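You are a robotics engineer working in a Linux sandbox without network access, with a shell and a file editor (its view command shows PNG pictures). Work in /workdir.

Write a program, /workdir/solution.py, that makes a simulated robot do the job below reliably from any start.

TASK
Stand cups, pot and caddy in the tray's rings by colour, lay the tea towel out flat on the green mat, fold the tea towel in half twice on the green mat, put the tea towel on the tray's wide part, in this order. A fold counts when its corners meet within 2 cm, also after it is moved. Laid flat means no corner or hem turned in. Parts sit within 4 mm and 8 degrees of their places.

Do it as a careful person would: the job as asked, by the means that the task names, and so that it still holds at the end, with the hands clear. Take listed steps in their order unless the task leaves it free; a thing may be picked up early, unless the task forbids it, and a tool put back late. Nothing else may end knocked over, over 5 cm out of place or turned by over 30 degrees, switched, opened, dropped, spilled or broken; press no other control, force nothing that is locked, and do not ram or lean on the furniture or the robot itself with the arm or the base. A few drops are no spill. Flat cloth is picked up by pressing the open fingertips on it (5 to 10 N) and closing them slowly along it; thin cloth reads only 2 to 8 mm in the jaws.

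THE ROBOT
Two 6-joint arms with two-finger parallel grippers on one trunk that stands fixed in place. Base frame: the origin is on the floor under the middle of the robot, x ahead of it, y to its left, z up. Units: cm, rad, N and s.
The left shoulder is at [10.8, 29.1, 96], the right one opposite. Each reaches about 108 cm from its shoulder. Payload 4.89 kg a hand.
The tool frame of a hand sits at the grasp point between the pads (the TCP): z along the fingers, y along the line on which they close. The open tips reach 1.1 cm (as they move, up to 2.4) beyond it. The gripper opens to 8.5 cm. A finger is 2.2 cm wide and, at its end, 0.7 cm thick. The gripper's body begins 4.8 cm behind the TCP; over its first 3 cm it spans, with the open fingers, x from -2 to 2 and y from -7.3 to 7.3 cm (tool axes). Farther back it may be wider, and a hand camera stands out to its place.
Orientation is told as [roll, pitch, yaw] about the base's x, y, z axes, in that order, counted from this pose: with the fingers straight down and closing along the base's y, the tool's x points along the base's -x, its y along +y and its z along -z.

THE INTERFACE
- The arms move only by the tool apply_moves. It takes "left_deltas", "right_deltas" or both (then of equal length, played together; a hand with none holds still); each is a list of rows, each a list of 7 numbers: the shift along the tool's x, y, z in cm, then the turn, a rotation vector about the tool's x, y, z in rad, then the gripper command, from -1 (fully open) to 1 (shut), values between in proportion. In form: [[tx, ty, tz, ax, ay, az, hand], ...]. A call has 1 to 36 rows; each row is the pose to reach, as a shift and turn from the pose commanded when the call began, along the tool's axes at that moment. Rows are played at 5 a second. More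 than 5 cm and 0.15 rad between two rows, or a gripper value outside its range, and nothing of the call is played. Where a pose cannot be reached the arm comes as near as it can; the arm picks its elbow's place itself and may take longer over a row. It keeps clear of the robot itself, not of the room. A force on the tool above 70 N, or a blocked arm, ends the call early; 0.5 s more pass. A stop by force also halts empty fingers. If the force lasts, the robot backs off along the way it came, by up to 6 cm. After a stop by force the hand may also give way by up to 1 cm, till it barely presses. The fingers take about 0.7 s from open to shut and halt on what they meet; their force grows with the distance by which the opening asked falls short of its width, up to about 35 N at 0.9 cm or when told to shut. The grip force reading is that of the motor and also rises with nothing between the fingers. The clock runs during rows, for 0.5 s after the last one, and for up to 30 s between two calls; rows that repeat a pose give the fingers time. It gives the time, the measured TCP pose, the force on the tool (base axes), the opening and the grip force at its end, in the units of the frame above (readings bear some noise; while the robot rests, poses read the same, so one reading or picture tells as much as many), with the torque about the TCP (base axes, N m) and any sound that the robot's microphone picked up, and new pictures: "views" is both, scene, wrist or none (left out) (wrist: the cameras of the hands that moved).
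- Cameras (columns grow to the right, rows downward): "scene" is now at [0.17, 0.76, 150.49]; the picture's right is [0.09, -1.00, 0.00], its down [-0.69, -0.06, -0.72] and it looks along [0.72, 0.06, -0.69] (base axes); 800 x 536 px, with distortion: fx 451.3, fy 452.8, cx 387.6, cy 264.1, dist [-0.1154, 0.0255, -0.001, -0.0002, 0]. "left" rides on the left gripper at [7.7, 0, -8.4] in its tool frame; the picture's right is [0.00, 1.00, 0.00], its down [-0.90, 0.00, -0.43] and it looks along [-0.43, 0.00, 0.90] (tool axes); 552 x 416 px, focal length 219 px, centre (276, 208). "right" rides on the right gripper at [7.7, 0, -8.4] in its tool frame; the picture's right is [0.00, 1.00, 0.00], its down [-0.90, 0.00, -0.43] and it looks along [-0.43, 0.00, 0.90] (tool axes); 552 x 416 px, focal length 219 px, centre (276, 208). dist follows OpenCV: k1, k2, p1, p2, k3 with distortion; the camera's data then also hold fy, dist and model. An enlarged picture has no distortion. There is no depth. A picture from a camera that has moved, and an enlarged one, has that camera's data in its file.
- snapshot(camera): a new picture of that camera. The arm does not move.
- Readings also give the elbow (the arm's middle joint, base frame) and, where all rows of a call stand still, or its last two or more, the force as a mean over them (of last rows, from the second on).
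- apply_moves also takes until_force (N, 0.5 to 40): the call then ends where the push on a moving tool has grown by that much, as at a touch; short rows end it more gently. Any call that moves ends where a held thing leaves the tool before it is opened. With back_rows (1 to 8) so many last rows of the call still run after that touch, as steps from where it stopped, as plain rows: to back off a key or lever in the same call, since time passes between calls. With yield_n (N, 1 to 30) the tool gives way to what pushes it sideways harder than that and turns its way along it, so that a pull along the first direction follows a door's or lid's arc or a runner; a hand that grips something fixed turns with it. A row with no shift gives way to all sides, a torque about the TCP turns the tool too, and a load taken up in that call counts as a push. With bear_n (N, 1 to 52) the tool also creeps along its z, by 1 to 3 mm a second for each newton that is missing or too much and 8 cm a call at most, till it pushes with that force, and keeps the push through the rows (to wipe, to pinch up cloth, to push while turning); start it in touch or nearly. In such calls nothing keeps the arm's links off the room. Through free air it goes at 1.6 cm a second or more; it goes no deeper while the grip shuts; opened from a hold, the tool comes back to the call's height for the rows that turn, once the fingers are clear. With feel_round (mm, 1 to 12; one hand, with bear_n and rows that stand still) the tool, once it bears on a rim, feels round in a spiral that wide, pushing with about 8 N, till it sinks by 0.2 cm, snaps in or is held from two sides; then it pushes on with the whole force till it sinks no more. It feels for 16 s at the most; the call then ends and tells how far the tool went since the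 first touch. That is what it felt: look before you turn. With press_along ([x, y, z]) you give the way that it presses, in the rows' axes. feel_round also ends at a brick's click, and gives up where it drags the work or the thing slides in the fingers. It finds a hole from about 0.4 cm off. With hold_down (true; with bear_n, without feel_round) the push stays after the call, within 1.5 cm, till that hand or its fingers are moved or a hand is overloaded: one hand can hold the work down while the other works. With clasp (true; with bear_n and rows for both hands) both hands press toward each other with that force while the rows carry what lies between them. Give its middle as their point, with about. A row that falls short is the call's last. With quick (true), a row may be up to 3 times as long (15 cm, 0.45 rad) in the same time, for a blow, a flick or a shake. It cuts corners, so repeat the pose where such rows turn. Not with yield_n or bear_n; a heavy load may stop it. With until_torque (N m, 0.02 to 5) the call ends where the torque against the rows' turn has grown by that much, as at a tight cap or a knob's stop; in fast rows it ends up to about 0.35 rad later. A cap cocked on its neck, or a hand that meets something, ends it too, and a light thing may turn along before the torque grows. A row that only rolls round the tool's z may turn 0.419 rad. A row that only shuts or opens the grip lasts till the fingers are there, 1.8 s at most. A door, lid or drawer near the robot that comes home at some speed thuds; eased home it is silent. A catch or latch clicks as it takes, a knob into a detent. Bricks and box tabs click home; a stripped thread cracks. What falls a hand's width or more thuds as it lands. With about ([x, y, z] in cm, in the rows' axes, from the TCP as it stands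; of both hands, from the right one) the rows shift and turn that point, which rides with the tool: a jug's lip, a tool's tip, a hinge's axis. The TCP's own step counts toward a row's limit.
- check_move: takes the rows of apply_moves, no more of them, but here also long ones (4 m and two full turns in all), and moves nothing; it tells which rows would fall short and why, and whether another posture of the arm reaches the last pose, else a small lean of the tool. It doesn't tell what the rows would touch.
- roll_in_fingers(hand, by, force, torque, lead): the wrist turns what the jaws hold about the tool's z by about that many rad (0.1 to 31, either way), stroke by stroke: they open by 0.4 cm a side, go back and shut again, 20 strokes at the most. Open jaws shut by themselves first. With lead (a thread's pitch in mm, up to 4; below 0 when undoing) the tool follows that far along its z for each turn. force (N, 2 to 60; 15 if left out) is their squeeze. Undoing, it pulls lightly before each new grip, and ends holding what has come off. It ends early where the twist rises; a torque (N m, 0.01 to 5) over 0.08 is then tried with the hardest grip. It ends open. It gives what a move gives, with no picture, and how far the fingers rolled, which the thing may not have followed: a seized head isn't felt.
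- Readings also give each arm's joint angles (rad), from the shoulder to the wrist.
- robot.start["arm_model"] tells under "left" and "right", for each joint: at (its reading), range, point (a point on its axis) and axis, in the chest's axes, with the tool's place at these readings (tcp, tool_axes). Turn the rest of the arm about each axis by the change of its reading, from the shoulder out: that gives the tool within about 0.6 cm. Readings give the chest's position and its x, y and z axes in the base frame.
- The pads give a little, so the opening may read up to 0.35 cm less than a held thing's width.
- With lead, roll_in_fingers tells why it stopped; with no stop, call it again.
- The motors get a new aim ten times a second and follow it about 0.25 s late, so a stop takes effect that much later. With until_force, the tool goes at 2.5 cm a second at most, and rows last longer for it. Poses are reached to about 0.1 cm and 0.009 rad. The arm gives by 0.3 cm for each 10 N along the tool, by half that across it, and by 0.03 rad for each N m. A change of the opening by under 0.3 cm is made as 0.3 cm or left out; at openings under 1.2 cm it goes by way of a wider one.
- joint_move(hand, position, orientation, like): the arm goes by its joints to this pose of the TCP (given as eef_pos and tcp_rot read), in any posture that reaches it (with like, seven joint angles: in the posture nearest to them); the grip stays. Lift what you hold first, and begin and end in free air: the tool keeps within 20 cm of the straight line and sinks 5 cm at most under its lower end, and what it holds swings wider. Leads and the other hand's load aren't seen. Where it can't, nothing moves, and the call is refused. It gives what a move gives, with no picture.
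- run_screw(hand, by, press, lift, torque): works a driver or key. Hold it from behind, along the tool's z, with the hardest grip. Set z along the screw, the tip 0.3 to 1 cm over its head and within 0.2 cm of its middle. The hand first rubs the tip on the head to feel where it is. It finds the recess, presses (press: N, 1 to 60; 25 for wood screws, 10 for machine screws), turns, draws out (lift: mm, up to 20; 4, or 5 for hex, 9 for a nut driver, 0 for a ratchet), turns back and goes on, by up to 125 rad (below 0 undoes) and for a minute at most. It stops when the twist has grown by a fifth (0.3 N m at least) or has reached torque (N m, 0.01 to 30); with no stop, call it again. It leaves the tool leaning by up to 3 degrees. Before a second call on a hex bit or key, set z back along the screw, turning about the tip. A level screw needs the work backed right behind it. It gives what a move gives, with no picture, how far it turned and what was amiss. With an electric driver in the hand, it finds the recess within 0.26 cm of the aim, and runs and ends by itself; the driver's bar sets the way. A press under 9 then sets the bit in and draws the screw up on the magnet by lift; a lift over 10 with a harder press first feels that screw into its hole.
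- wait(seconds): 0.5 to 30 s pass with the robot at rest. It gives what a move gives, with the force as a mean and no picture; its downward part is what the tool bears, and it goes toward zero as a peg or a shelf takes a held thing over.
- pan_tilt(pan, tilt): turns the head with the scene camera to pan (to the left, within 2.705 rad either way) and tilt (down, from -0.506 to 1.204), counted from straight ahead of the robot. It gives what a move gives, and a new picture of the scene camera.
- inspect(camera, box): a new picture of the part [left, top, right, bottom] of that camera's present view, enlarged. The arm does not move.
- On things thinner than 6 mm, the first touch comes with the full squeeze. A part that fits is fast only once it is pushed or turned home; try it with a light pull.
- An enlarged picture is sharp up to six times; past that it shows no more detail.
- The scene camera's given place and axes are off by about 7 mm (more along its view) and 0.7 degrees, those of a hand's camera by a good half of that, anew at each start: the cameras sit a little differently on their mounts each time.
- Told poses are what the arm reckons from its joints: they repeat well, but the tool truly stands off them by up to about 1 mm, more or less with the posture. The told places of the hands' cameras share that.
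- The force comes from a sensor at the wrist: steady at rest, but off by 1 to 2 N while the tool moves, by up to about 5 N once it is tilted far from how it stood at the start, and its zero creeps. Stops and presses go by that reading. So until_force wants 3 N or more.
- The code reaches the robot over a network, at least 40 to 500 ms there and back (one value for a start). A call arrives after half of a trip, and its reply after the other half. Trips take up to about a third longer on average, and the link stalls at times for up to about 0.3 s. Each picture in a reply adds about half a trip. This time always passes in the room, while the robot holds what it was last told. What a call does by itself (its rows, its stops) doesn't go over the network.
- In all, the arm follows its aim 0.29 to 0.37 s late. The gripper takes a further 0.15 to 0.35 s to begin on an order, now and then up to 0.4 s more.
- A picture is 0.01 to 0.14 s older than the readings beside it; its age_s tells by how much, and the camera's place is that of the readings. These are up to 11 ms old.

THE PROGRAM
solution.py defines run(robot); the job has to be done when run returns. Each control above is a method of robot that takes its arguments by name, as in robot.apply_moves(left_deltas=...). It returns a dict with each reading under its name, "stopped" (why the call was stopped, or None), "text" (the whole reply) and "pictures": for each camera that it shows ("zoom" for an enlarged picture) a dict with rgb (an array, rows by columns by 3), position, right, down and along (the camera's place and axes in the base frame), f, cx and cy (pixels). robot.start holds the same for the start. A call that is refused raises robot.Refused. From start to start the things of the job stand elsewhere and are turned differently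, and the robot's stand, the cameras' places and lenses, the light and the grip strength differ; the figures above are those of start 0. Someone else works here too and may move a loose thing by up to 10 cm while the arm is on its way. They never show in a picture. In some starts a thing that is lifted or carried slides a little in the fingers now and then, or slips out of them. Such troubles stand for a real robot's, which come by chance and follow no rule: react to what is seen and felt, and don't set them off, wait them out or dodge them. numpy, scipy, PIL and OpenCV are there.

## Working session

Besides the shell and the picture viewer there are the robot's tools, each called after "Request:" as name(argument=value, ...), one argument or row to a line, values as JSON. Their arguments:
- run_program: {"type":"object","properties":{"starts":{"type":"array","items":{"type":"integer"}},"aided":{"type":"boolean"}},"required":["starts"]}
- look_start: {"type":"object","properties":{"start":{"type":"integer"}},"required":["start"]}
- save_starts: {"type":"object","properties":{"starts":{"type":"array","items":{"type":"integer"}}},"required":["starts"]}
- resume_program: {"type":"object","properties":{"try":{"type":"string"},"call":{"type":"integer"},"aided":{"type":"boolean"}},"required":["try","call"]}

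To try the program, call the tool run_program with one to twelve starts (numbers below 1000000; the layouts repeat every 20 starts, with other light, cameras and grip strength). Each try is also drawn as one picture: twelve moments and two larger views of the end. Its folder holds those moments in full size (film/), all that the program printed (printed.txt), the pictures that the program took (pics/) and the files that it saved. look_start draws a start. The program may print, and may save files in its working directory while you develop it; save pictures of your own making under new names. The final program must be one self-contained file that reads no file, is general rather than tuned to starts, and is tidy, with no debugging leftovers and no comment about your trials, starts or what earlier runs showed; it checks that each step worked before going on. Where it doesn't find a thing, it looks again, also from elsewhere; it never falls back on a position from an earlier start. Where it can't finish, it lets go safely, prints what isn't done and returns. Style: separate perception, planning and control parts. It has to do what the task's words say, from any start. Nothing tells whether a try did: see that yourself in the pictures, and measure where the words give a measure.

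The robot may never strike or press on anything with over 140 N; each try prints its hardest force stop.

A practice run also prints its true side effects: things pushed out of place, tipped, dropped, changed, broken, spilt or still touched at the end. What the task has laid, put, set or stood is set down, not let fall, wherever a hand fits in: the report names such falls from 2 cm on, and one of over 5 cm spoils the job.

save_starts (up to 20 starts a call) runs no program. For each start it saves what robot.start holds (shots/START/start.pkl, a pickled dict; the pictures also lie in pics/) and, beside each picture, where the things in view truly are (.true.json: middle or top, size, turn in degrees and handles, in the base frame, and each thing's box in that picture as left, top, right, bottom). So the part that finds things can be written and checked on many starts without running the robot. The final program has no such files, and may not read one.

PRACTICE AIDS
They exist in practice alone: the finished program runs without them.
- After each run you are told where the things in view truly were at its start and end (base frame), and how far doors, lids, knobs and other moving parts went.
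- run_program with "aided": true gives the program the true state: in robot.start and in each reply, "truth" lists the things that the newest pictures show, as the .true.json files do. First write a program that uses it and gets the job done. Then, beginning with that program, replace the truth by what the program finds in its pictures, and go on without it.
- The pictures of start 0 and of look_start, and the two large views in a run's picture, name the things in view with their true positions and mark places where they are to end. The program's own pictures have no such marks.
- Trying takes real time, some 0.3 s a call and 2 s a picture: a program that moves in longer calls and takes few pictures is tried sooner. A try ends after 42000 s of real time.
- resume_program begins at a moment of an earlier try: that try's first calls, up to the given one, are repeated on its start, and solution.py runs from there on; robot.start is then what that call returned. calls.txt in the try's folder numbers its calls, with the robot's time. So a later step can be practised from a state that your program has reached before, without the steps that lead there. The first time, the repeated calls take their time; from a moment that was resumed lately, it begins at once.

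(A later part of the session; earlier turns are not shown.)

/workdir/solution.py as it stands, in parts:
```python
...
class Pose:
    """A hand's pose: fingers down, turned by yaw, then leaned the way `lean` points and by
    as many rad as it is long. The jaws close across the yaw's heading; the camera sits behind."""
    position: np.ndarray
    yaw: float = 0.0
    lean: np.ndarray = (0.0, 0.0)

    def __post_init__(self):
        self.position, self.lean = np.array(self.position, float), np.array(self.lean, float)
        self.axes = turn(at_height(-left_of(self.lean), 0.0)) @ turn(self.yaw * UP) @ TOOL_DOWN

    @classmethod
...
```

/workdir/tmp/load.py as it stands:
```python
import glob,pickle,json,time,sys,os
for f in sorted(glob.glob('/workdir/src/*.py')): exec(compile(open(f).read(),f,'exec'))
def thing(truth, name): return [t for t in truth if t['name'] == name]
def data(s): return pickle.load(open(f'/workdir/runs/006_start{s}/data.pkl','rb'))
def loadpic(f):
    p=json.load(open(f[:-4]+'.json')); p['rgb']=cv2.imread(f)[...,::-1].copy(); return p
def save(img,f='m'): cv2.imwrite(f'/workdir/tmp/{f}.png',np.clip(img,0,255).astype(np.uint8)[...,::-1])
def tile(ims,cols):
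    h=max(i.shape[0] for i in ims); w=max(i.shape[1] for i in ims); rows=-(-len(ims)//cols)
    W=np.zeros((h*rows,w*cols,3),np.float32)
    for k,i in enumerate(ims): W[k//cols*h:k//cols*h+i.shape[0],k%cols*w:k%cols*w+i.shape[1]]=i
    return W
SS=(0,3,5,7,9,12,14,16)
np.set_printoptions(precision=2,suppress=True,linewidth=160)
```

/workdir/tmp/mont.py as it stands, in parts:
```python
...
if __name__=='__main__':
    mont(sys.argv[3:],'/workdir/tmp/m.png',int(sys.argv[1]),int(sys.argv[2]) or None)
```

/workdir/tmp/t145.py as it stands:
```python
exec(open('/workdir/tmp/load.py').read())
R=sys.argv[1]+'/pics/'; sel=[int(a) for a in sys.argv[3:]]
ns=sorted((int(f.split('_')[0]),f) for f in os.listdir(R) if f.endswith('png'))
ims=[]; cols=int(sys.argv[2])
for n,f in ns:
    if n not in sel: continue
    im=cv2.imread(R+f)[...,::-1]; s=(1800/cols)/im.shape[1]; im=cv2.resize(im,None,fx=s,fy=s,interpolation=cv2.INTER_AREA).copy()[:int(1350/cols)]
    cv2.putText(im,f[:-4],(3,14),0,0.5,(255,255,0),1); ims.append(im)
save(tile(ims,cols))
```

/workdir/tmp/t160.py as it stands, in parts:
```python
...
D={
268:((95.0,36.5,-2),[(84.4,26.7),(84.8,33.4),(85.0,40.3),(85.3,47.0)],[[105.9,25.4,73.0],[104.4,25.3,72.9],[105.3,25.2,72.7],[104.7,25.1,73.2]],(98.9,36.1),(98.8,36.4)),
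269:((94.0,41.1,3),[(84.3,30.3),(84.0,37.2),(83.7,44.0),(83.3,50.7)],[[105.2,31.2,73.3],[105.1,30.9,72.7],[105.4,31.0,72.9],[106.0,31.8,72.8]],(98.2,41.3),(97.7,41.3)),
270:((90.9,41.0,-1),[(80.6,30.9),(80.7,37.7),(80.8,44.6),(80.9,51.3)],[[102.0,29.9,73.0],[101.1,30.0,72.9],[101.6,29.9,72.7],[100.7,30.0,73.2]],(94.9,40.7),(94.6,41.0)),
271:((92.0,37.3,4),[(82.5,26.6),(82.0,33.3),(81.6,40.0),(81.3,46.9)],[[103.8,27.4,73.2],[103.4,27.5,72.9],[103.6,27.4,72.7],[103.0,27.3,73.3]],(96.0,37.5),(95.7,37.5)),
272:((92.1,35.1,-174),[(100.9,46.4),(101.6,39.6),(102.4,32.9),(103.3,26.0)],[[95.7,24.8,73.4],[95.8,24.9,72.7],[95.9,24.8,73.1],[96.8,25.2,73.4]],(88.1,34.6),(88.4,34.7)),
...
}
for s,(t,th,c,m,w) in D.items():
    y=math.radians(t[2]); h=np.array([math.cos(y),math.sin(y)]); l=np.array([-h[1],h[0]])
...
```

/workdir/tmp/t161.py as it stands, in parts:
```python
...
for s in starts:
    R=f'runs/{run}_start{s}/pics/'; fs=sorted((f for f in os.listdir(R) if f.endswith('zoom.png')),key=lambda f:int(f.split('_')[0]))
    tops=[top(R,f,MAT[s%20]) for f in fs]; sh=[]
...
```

View /workdir/tmp/flat.png

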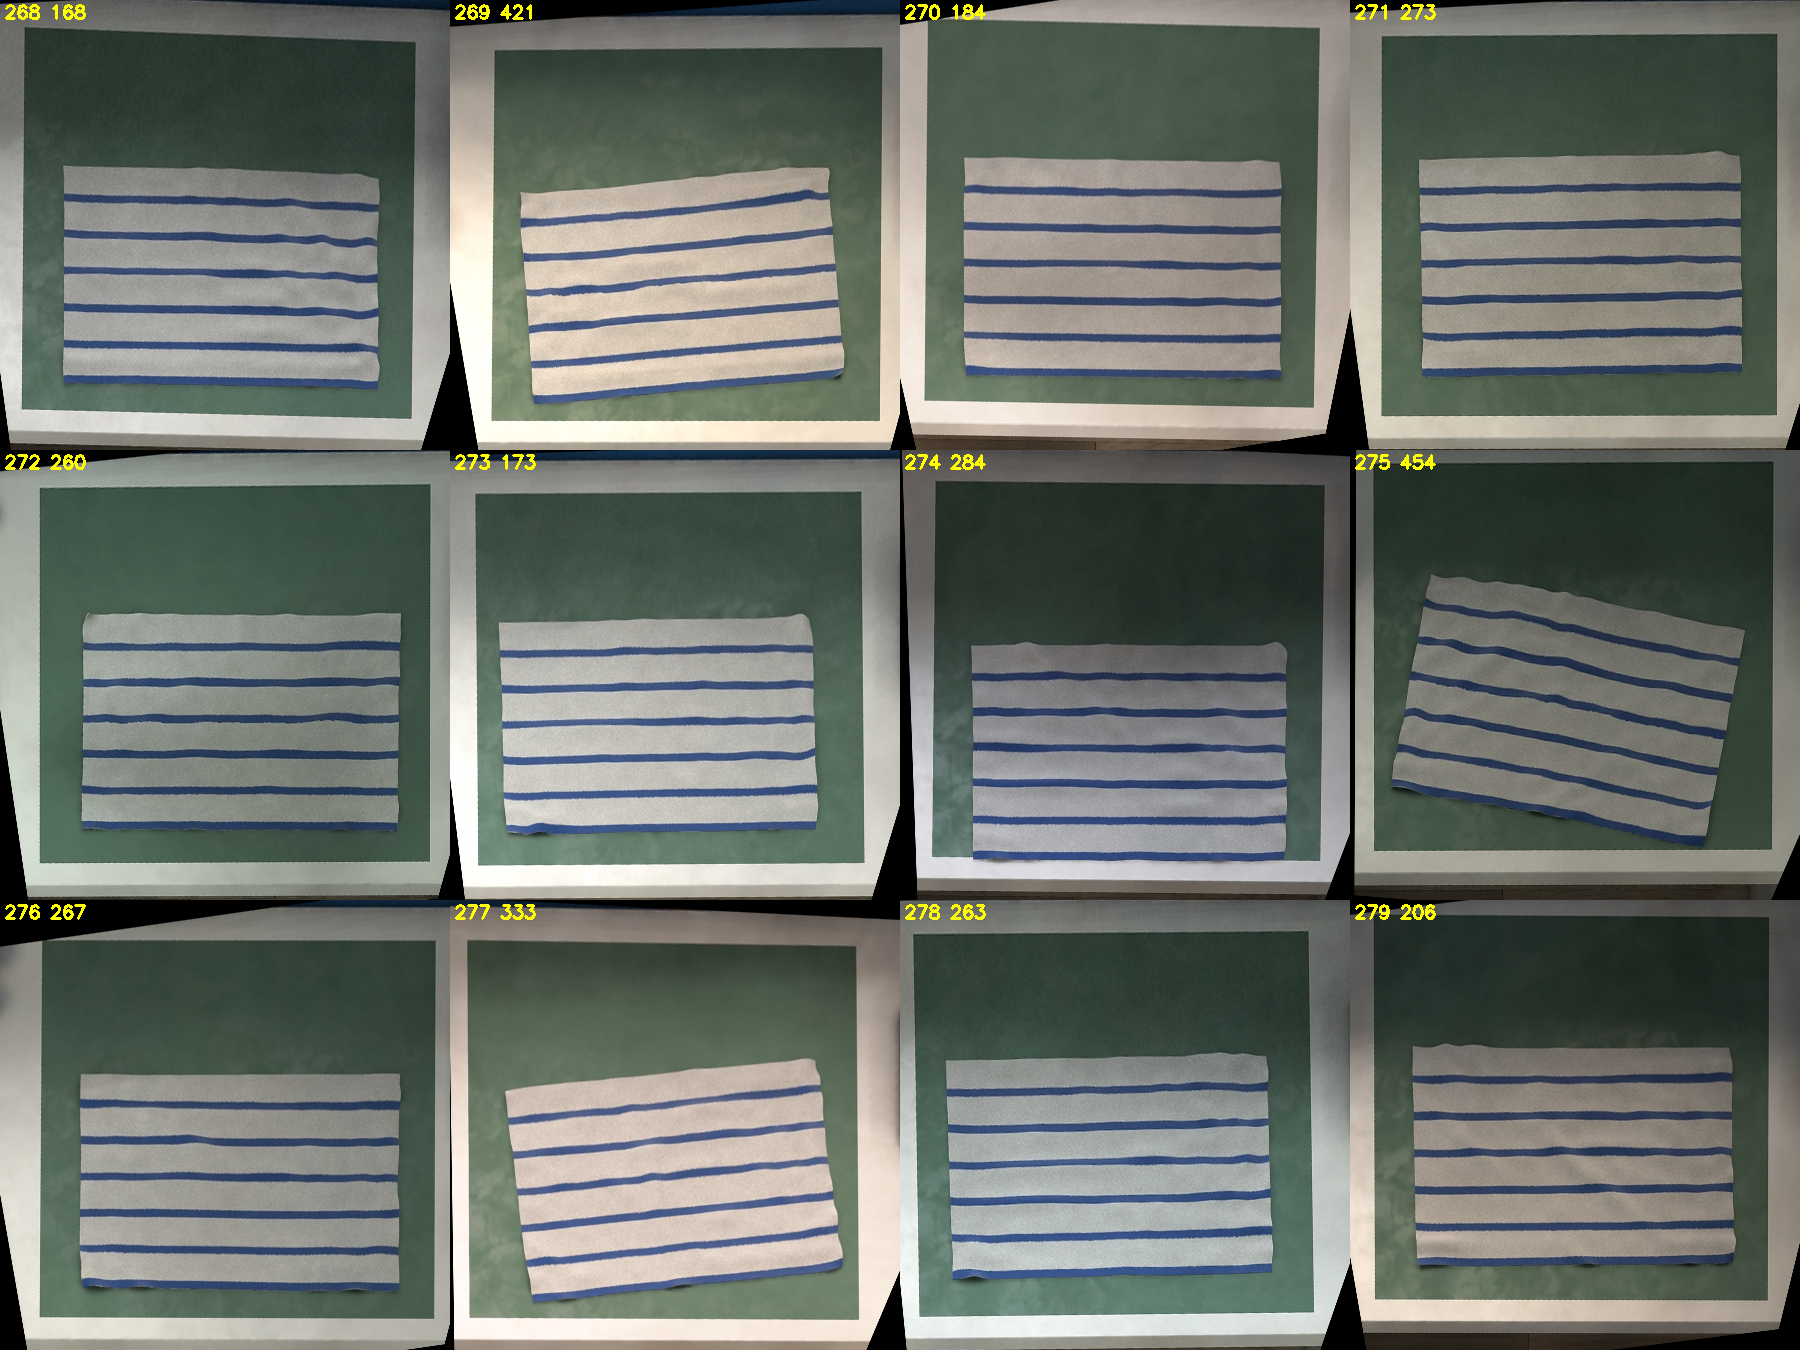

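View /workdir/tmp/half.png

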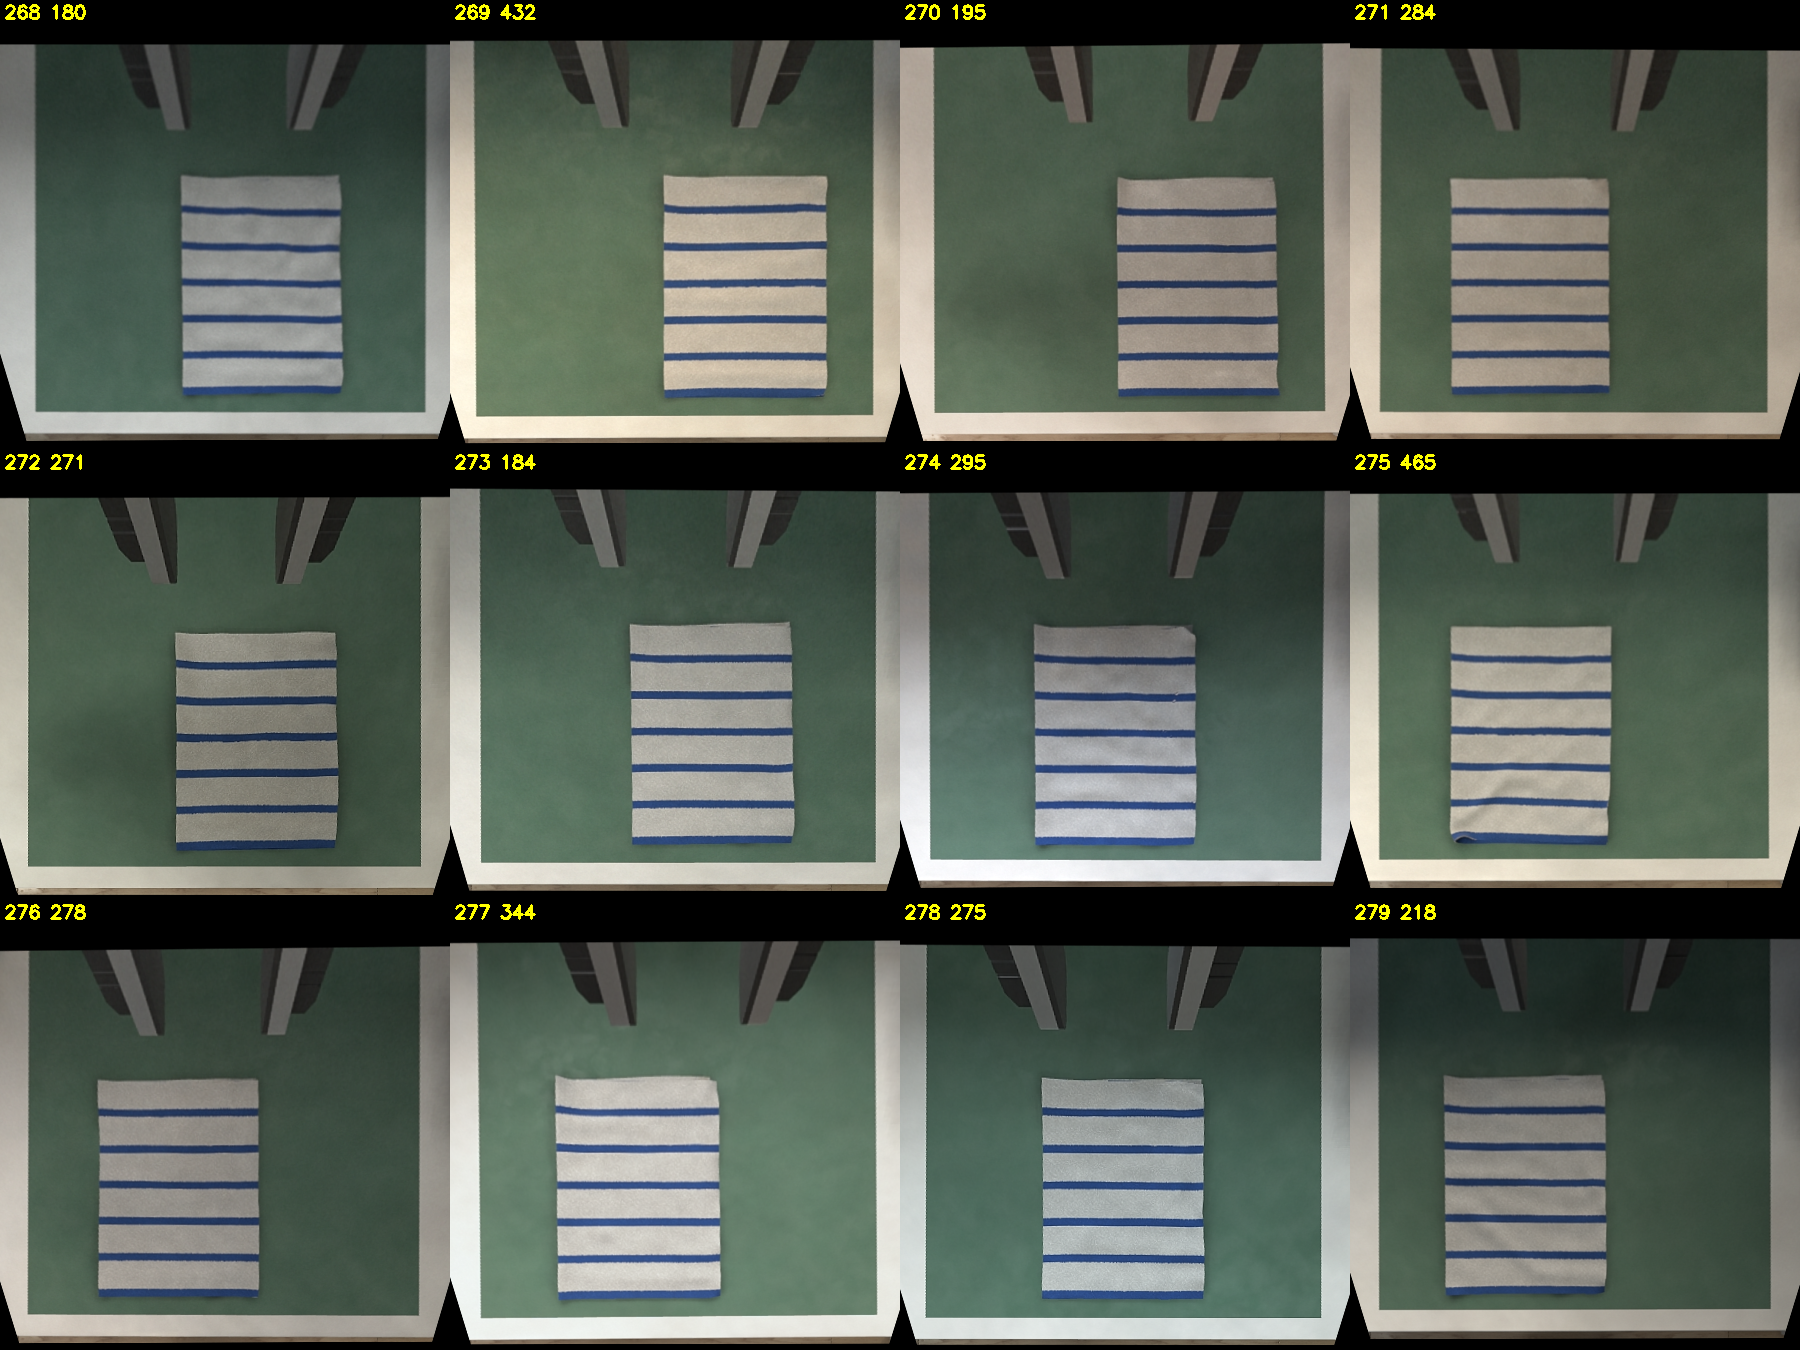

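```bash
cd /workdir && cat > tmp/t162.py <<'E'
import os,sys,json,cv2,numpy as np,math
exec(open('tmp/t160.py').read().split('for s,(t')[0])
def top(R,f,t,z0,half=17,n=300):
    j=json.load(open(R+f[:-4]+'.json')); im=cv2.imread(R+f); y=math.radians(t[2]); h=np.array([math.cos(y),math.sin(y)]); l=np.array([-h[1],h[0]])
    g=np.linspace(half,-half,n); A,B=np.meshgrid(g,g,indexing='ij'); XY=np.array(t[:2])+A[...,None]*h+B[...,None]*l
    P=np.concatenate([XY,np.full((n,n,1),z0)],-1)-np.array(j['position'])
    z=P@np.array(j['along']); u=j['f']*(P@np.array(j['right']))/z+j['cx']; v=j['f']*(P@np.array(j['down']))/z+j['cy']
    return cv2.remap(im,u.astype('f'),v.astype('f'),cv2.INTER_LINEAR)
L=[]
for s,d in D.items():
    R=f'runs/059_start{s}/pics/'; fs=sorted((f for f in os.listdir(R) if f.endswith('zoom.png')),key=lambda f:int(f.split('_')[0]))
    for f in (fs[1],fs[-1]):
        t=top(R,f,d[0],73).copy(); cv2.putText(t,f'{s} {f[:-9]}',(4,16),0,0.5,(0,255,255),1); L.append(t)
cv2.imwrite('tmp/m.png',np.vstack([np.hstack(L[i:i+6]) for i in range(0,len(L),6)]))
E
python3 tmp/t162.py; cmp solution.py runs/059_start268/solution.py && echo same; grep -n -i -E "open\(|pickle|imwrite|truth|\bstart [0-9]|trial|debug|TODO|earlier run|np\.load|np\.save" solution.py; grep -n "print(" solution.py; grep -n "^# " solution.py | head -60; sed -n 1,40p solution.py; for s in 271 276; do grep -n -i "stop" runs/059_start$s/calls.txt | head; done
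```

```text
same
734:    def footprint(self):
2441:            print(f"Looking again: {trouble}.")
2692:            print(f"Looking again: {trouble}.")
2969:                    print("A corner of the towel keeps curling up.")
2978:            print(f"Looking again: {trouble}.")
3159:            print(f"Beginning anew with the towel: {trouble}.")
3177:            print(f"The {hand} hand could not be taken away: {trouble}.")
3192:        print("Done.")
3194:        print(f"Stopped: {trouble}. Not done: {'; '.join(to_do)}.")
19:# ======================================================================================
20:# Geometry
21:# ======================================================================================
214:# ======================================================================================
215:# Perception: cameras
216:# ======================================================================================
357:# ======================================================================================
358:# Perception: the mat, which also serves to calibrate the hand cameras
359:# ======================================================================================
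496:# ======================================================================================
497:# Perception: matching the outlines of known shapes to a picture's edges
498:# ======================================================================================
635:# ======================================================================================
636:# Perception: cups, pot, caddy and tray
637:# ======================================================================================
1014:# ======================================================================================
1015:# Perception: the towel
1016:# ======================================================================================
1246:# ======================================================================================
1247:# Planning: what the arms reach, and the hand's shape
1248:# ======================================================================================
1373:# ======================================================================================
1374:# Planning: how to carry a round thing
1375:# ======================================================================================
1607:# ======================================================================================
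1608:# Planning: where to pinch the towel
1609:# ======================================================================================
1758:# ======================================================================================
1759:# Planning: strokes of open fingertips that slide and smooth the towel
1760:# ======================================================================================
1849:# ======================================================================================
1850:# Planning: the paths that lay, fold and drag the towel
1851:# ======================================================================================
1959:# ======================================================================================
1960:# Planning: towing the folded towel into the tray. It stays low, since hanging would fan it out.
1961:# ======================================================================================
2052:# ======================================================================================
2053:# Control: arms, grippers and cameras
2054:# ======================================================================================
2206:# ======================================================================================
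2207:# Control: pinching, stretching, sliding and letting go of cloth
2208:# ======================================================================================
2328:# ======================================================================================
2329:# The job: getting to know the table
2330:# ======================================================================================
2446:# ======================================================================================
2447:# The job: cups, pot and caddy into their rings
2448:# ======================================================================================
2699:# ======================================================================================
2700:# The job: bringing the towel onto the mat and spreading it
2701:# ======================================================================================
2837:# ======================================================================================
2838:# The job: laying the towel flat. Each step takes a look at it and returns a new one.
2839:# ======================================================================================
2984:# ======================================================================================
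2985:# The job: folding the towel in half twice
2986:# ======================================================================================
3091:# ======================================================================================
3092:# The job: putting the folded towel on the tray
3093:# ======================================================================================
"""Sets a tea tray: cups, pot and caddy go into their rings, then the tea towel is spread on
the green mat, folded in half twice and laid on the tray's wide part.

Parts: geometry, perception, planning, control, and the job's steps. Units are cm, rad and N,
in the robot's base frame.
"""
import contextlib
import functools
import itertools
import math
from dataclasses import dataclass, replace

import cv2
import numpy as np
from scipy import ndimage, optimize
from scipy.spatial.transform import Rotation


# ======================================================================================
# Geometry
# ======================================================================================

AHEAD, LEFTWARD, UP = np.array([1.0, 0.0]), np.array([0.0, 1.0]), np.array([0.0, 0.0, 1.0])
TOOL_DOWN = np.diag([-1.0, 1.0, -1.0])


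def unit(vector):
    vector = np.asarray(vector, float)
    return vector / max(np.linalg.norm(vector), 1e-9)


def distance(a, b):
    return float(np.linalg.norm(np.asarray(a, float) - np.asarray(b, float)))


def heading(angle):
    return np.array([np.cos(angle), np.sin(angle)])


def angle_of(vector):
```

View /workdir/tmp/m.png

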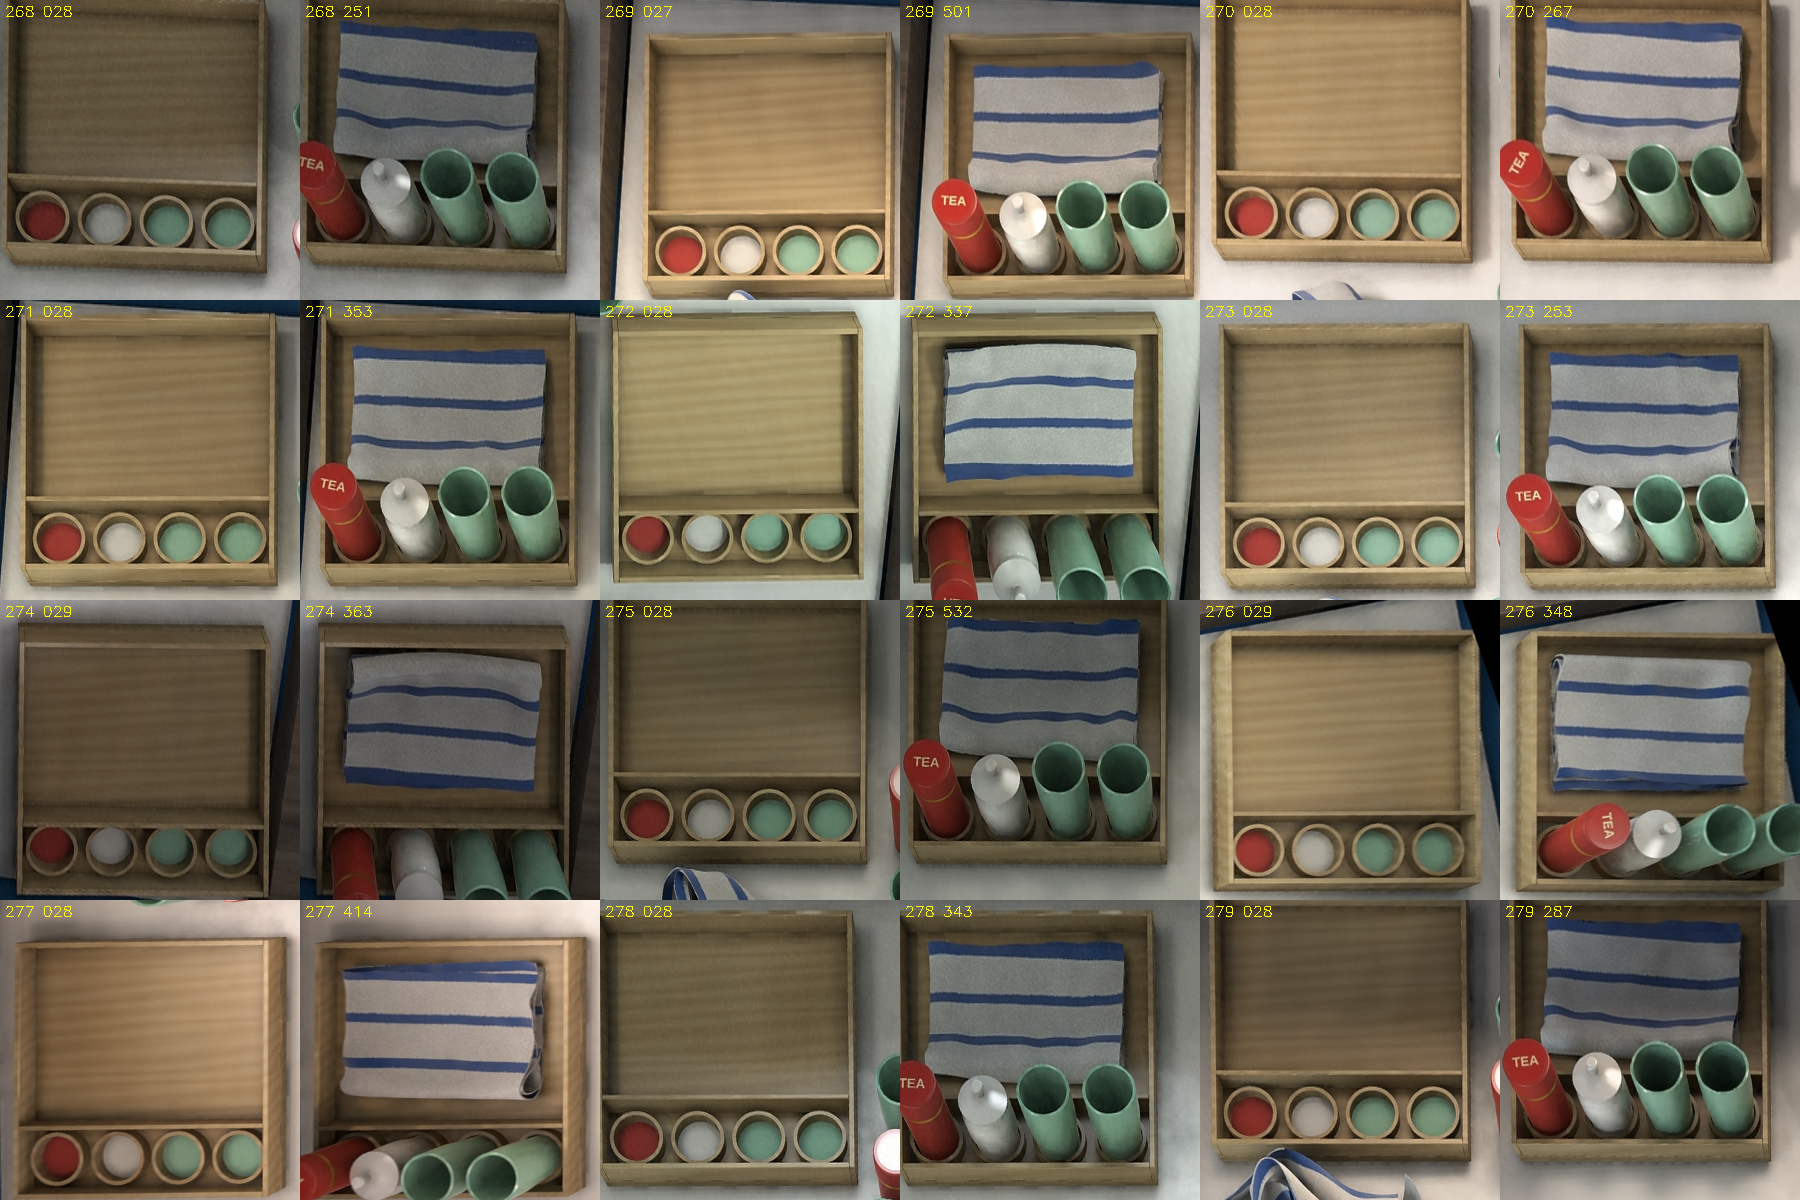

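```bash
cd /workdir && for s in 271 276; do N=$(ls runs/059_start$s/pics | grep png | sort -n | awk -F_ '$1>=27' | head -20 | cut -d_ -f1 | sed 's/^0*//'); python3 tmp/t145.py runs/059_start$s 5 $N; cp tmp/m.png tmp/m$s.png; done; cp solution.py tmp/solution_final.py; cmp solution.py runs/059_start279/solution.py && echo same
```

```text
same
```

View /workdir/tmp/m271.png

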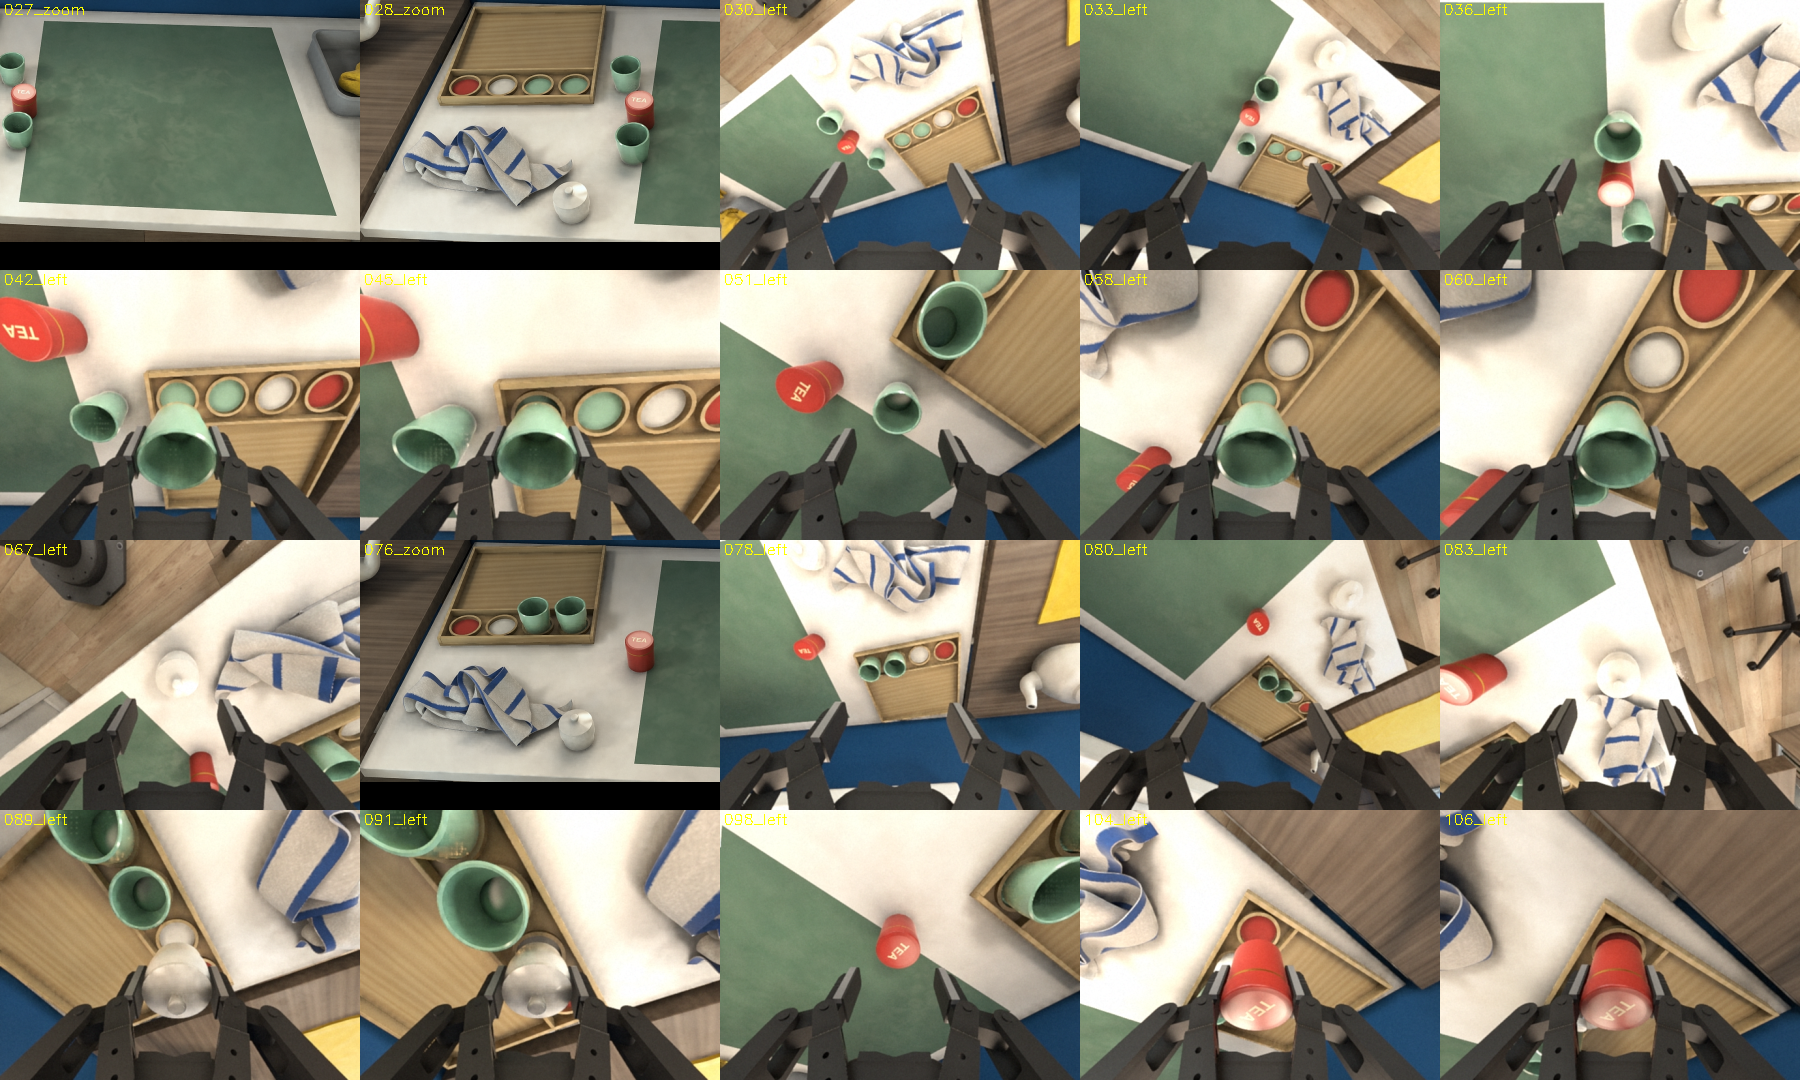

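View /workdir/tmp/m276.png

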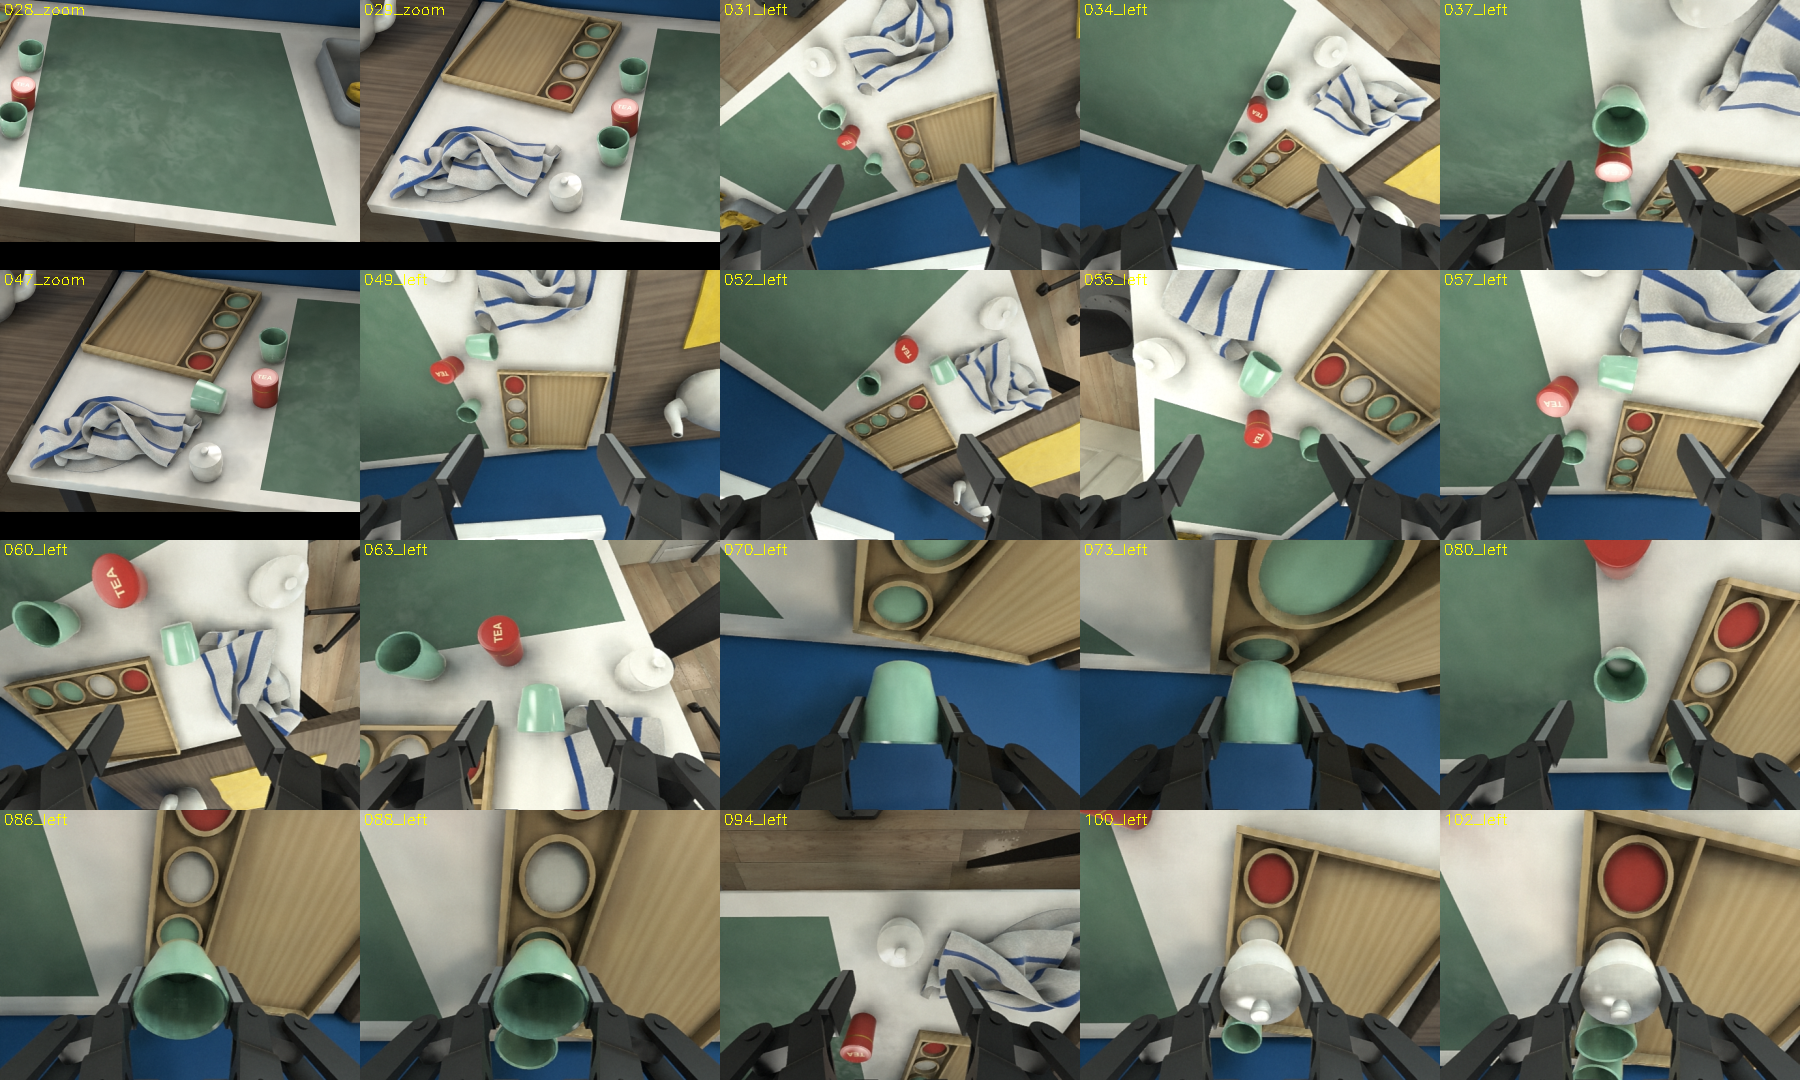

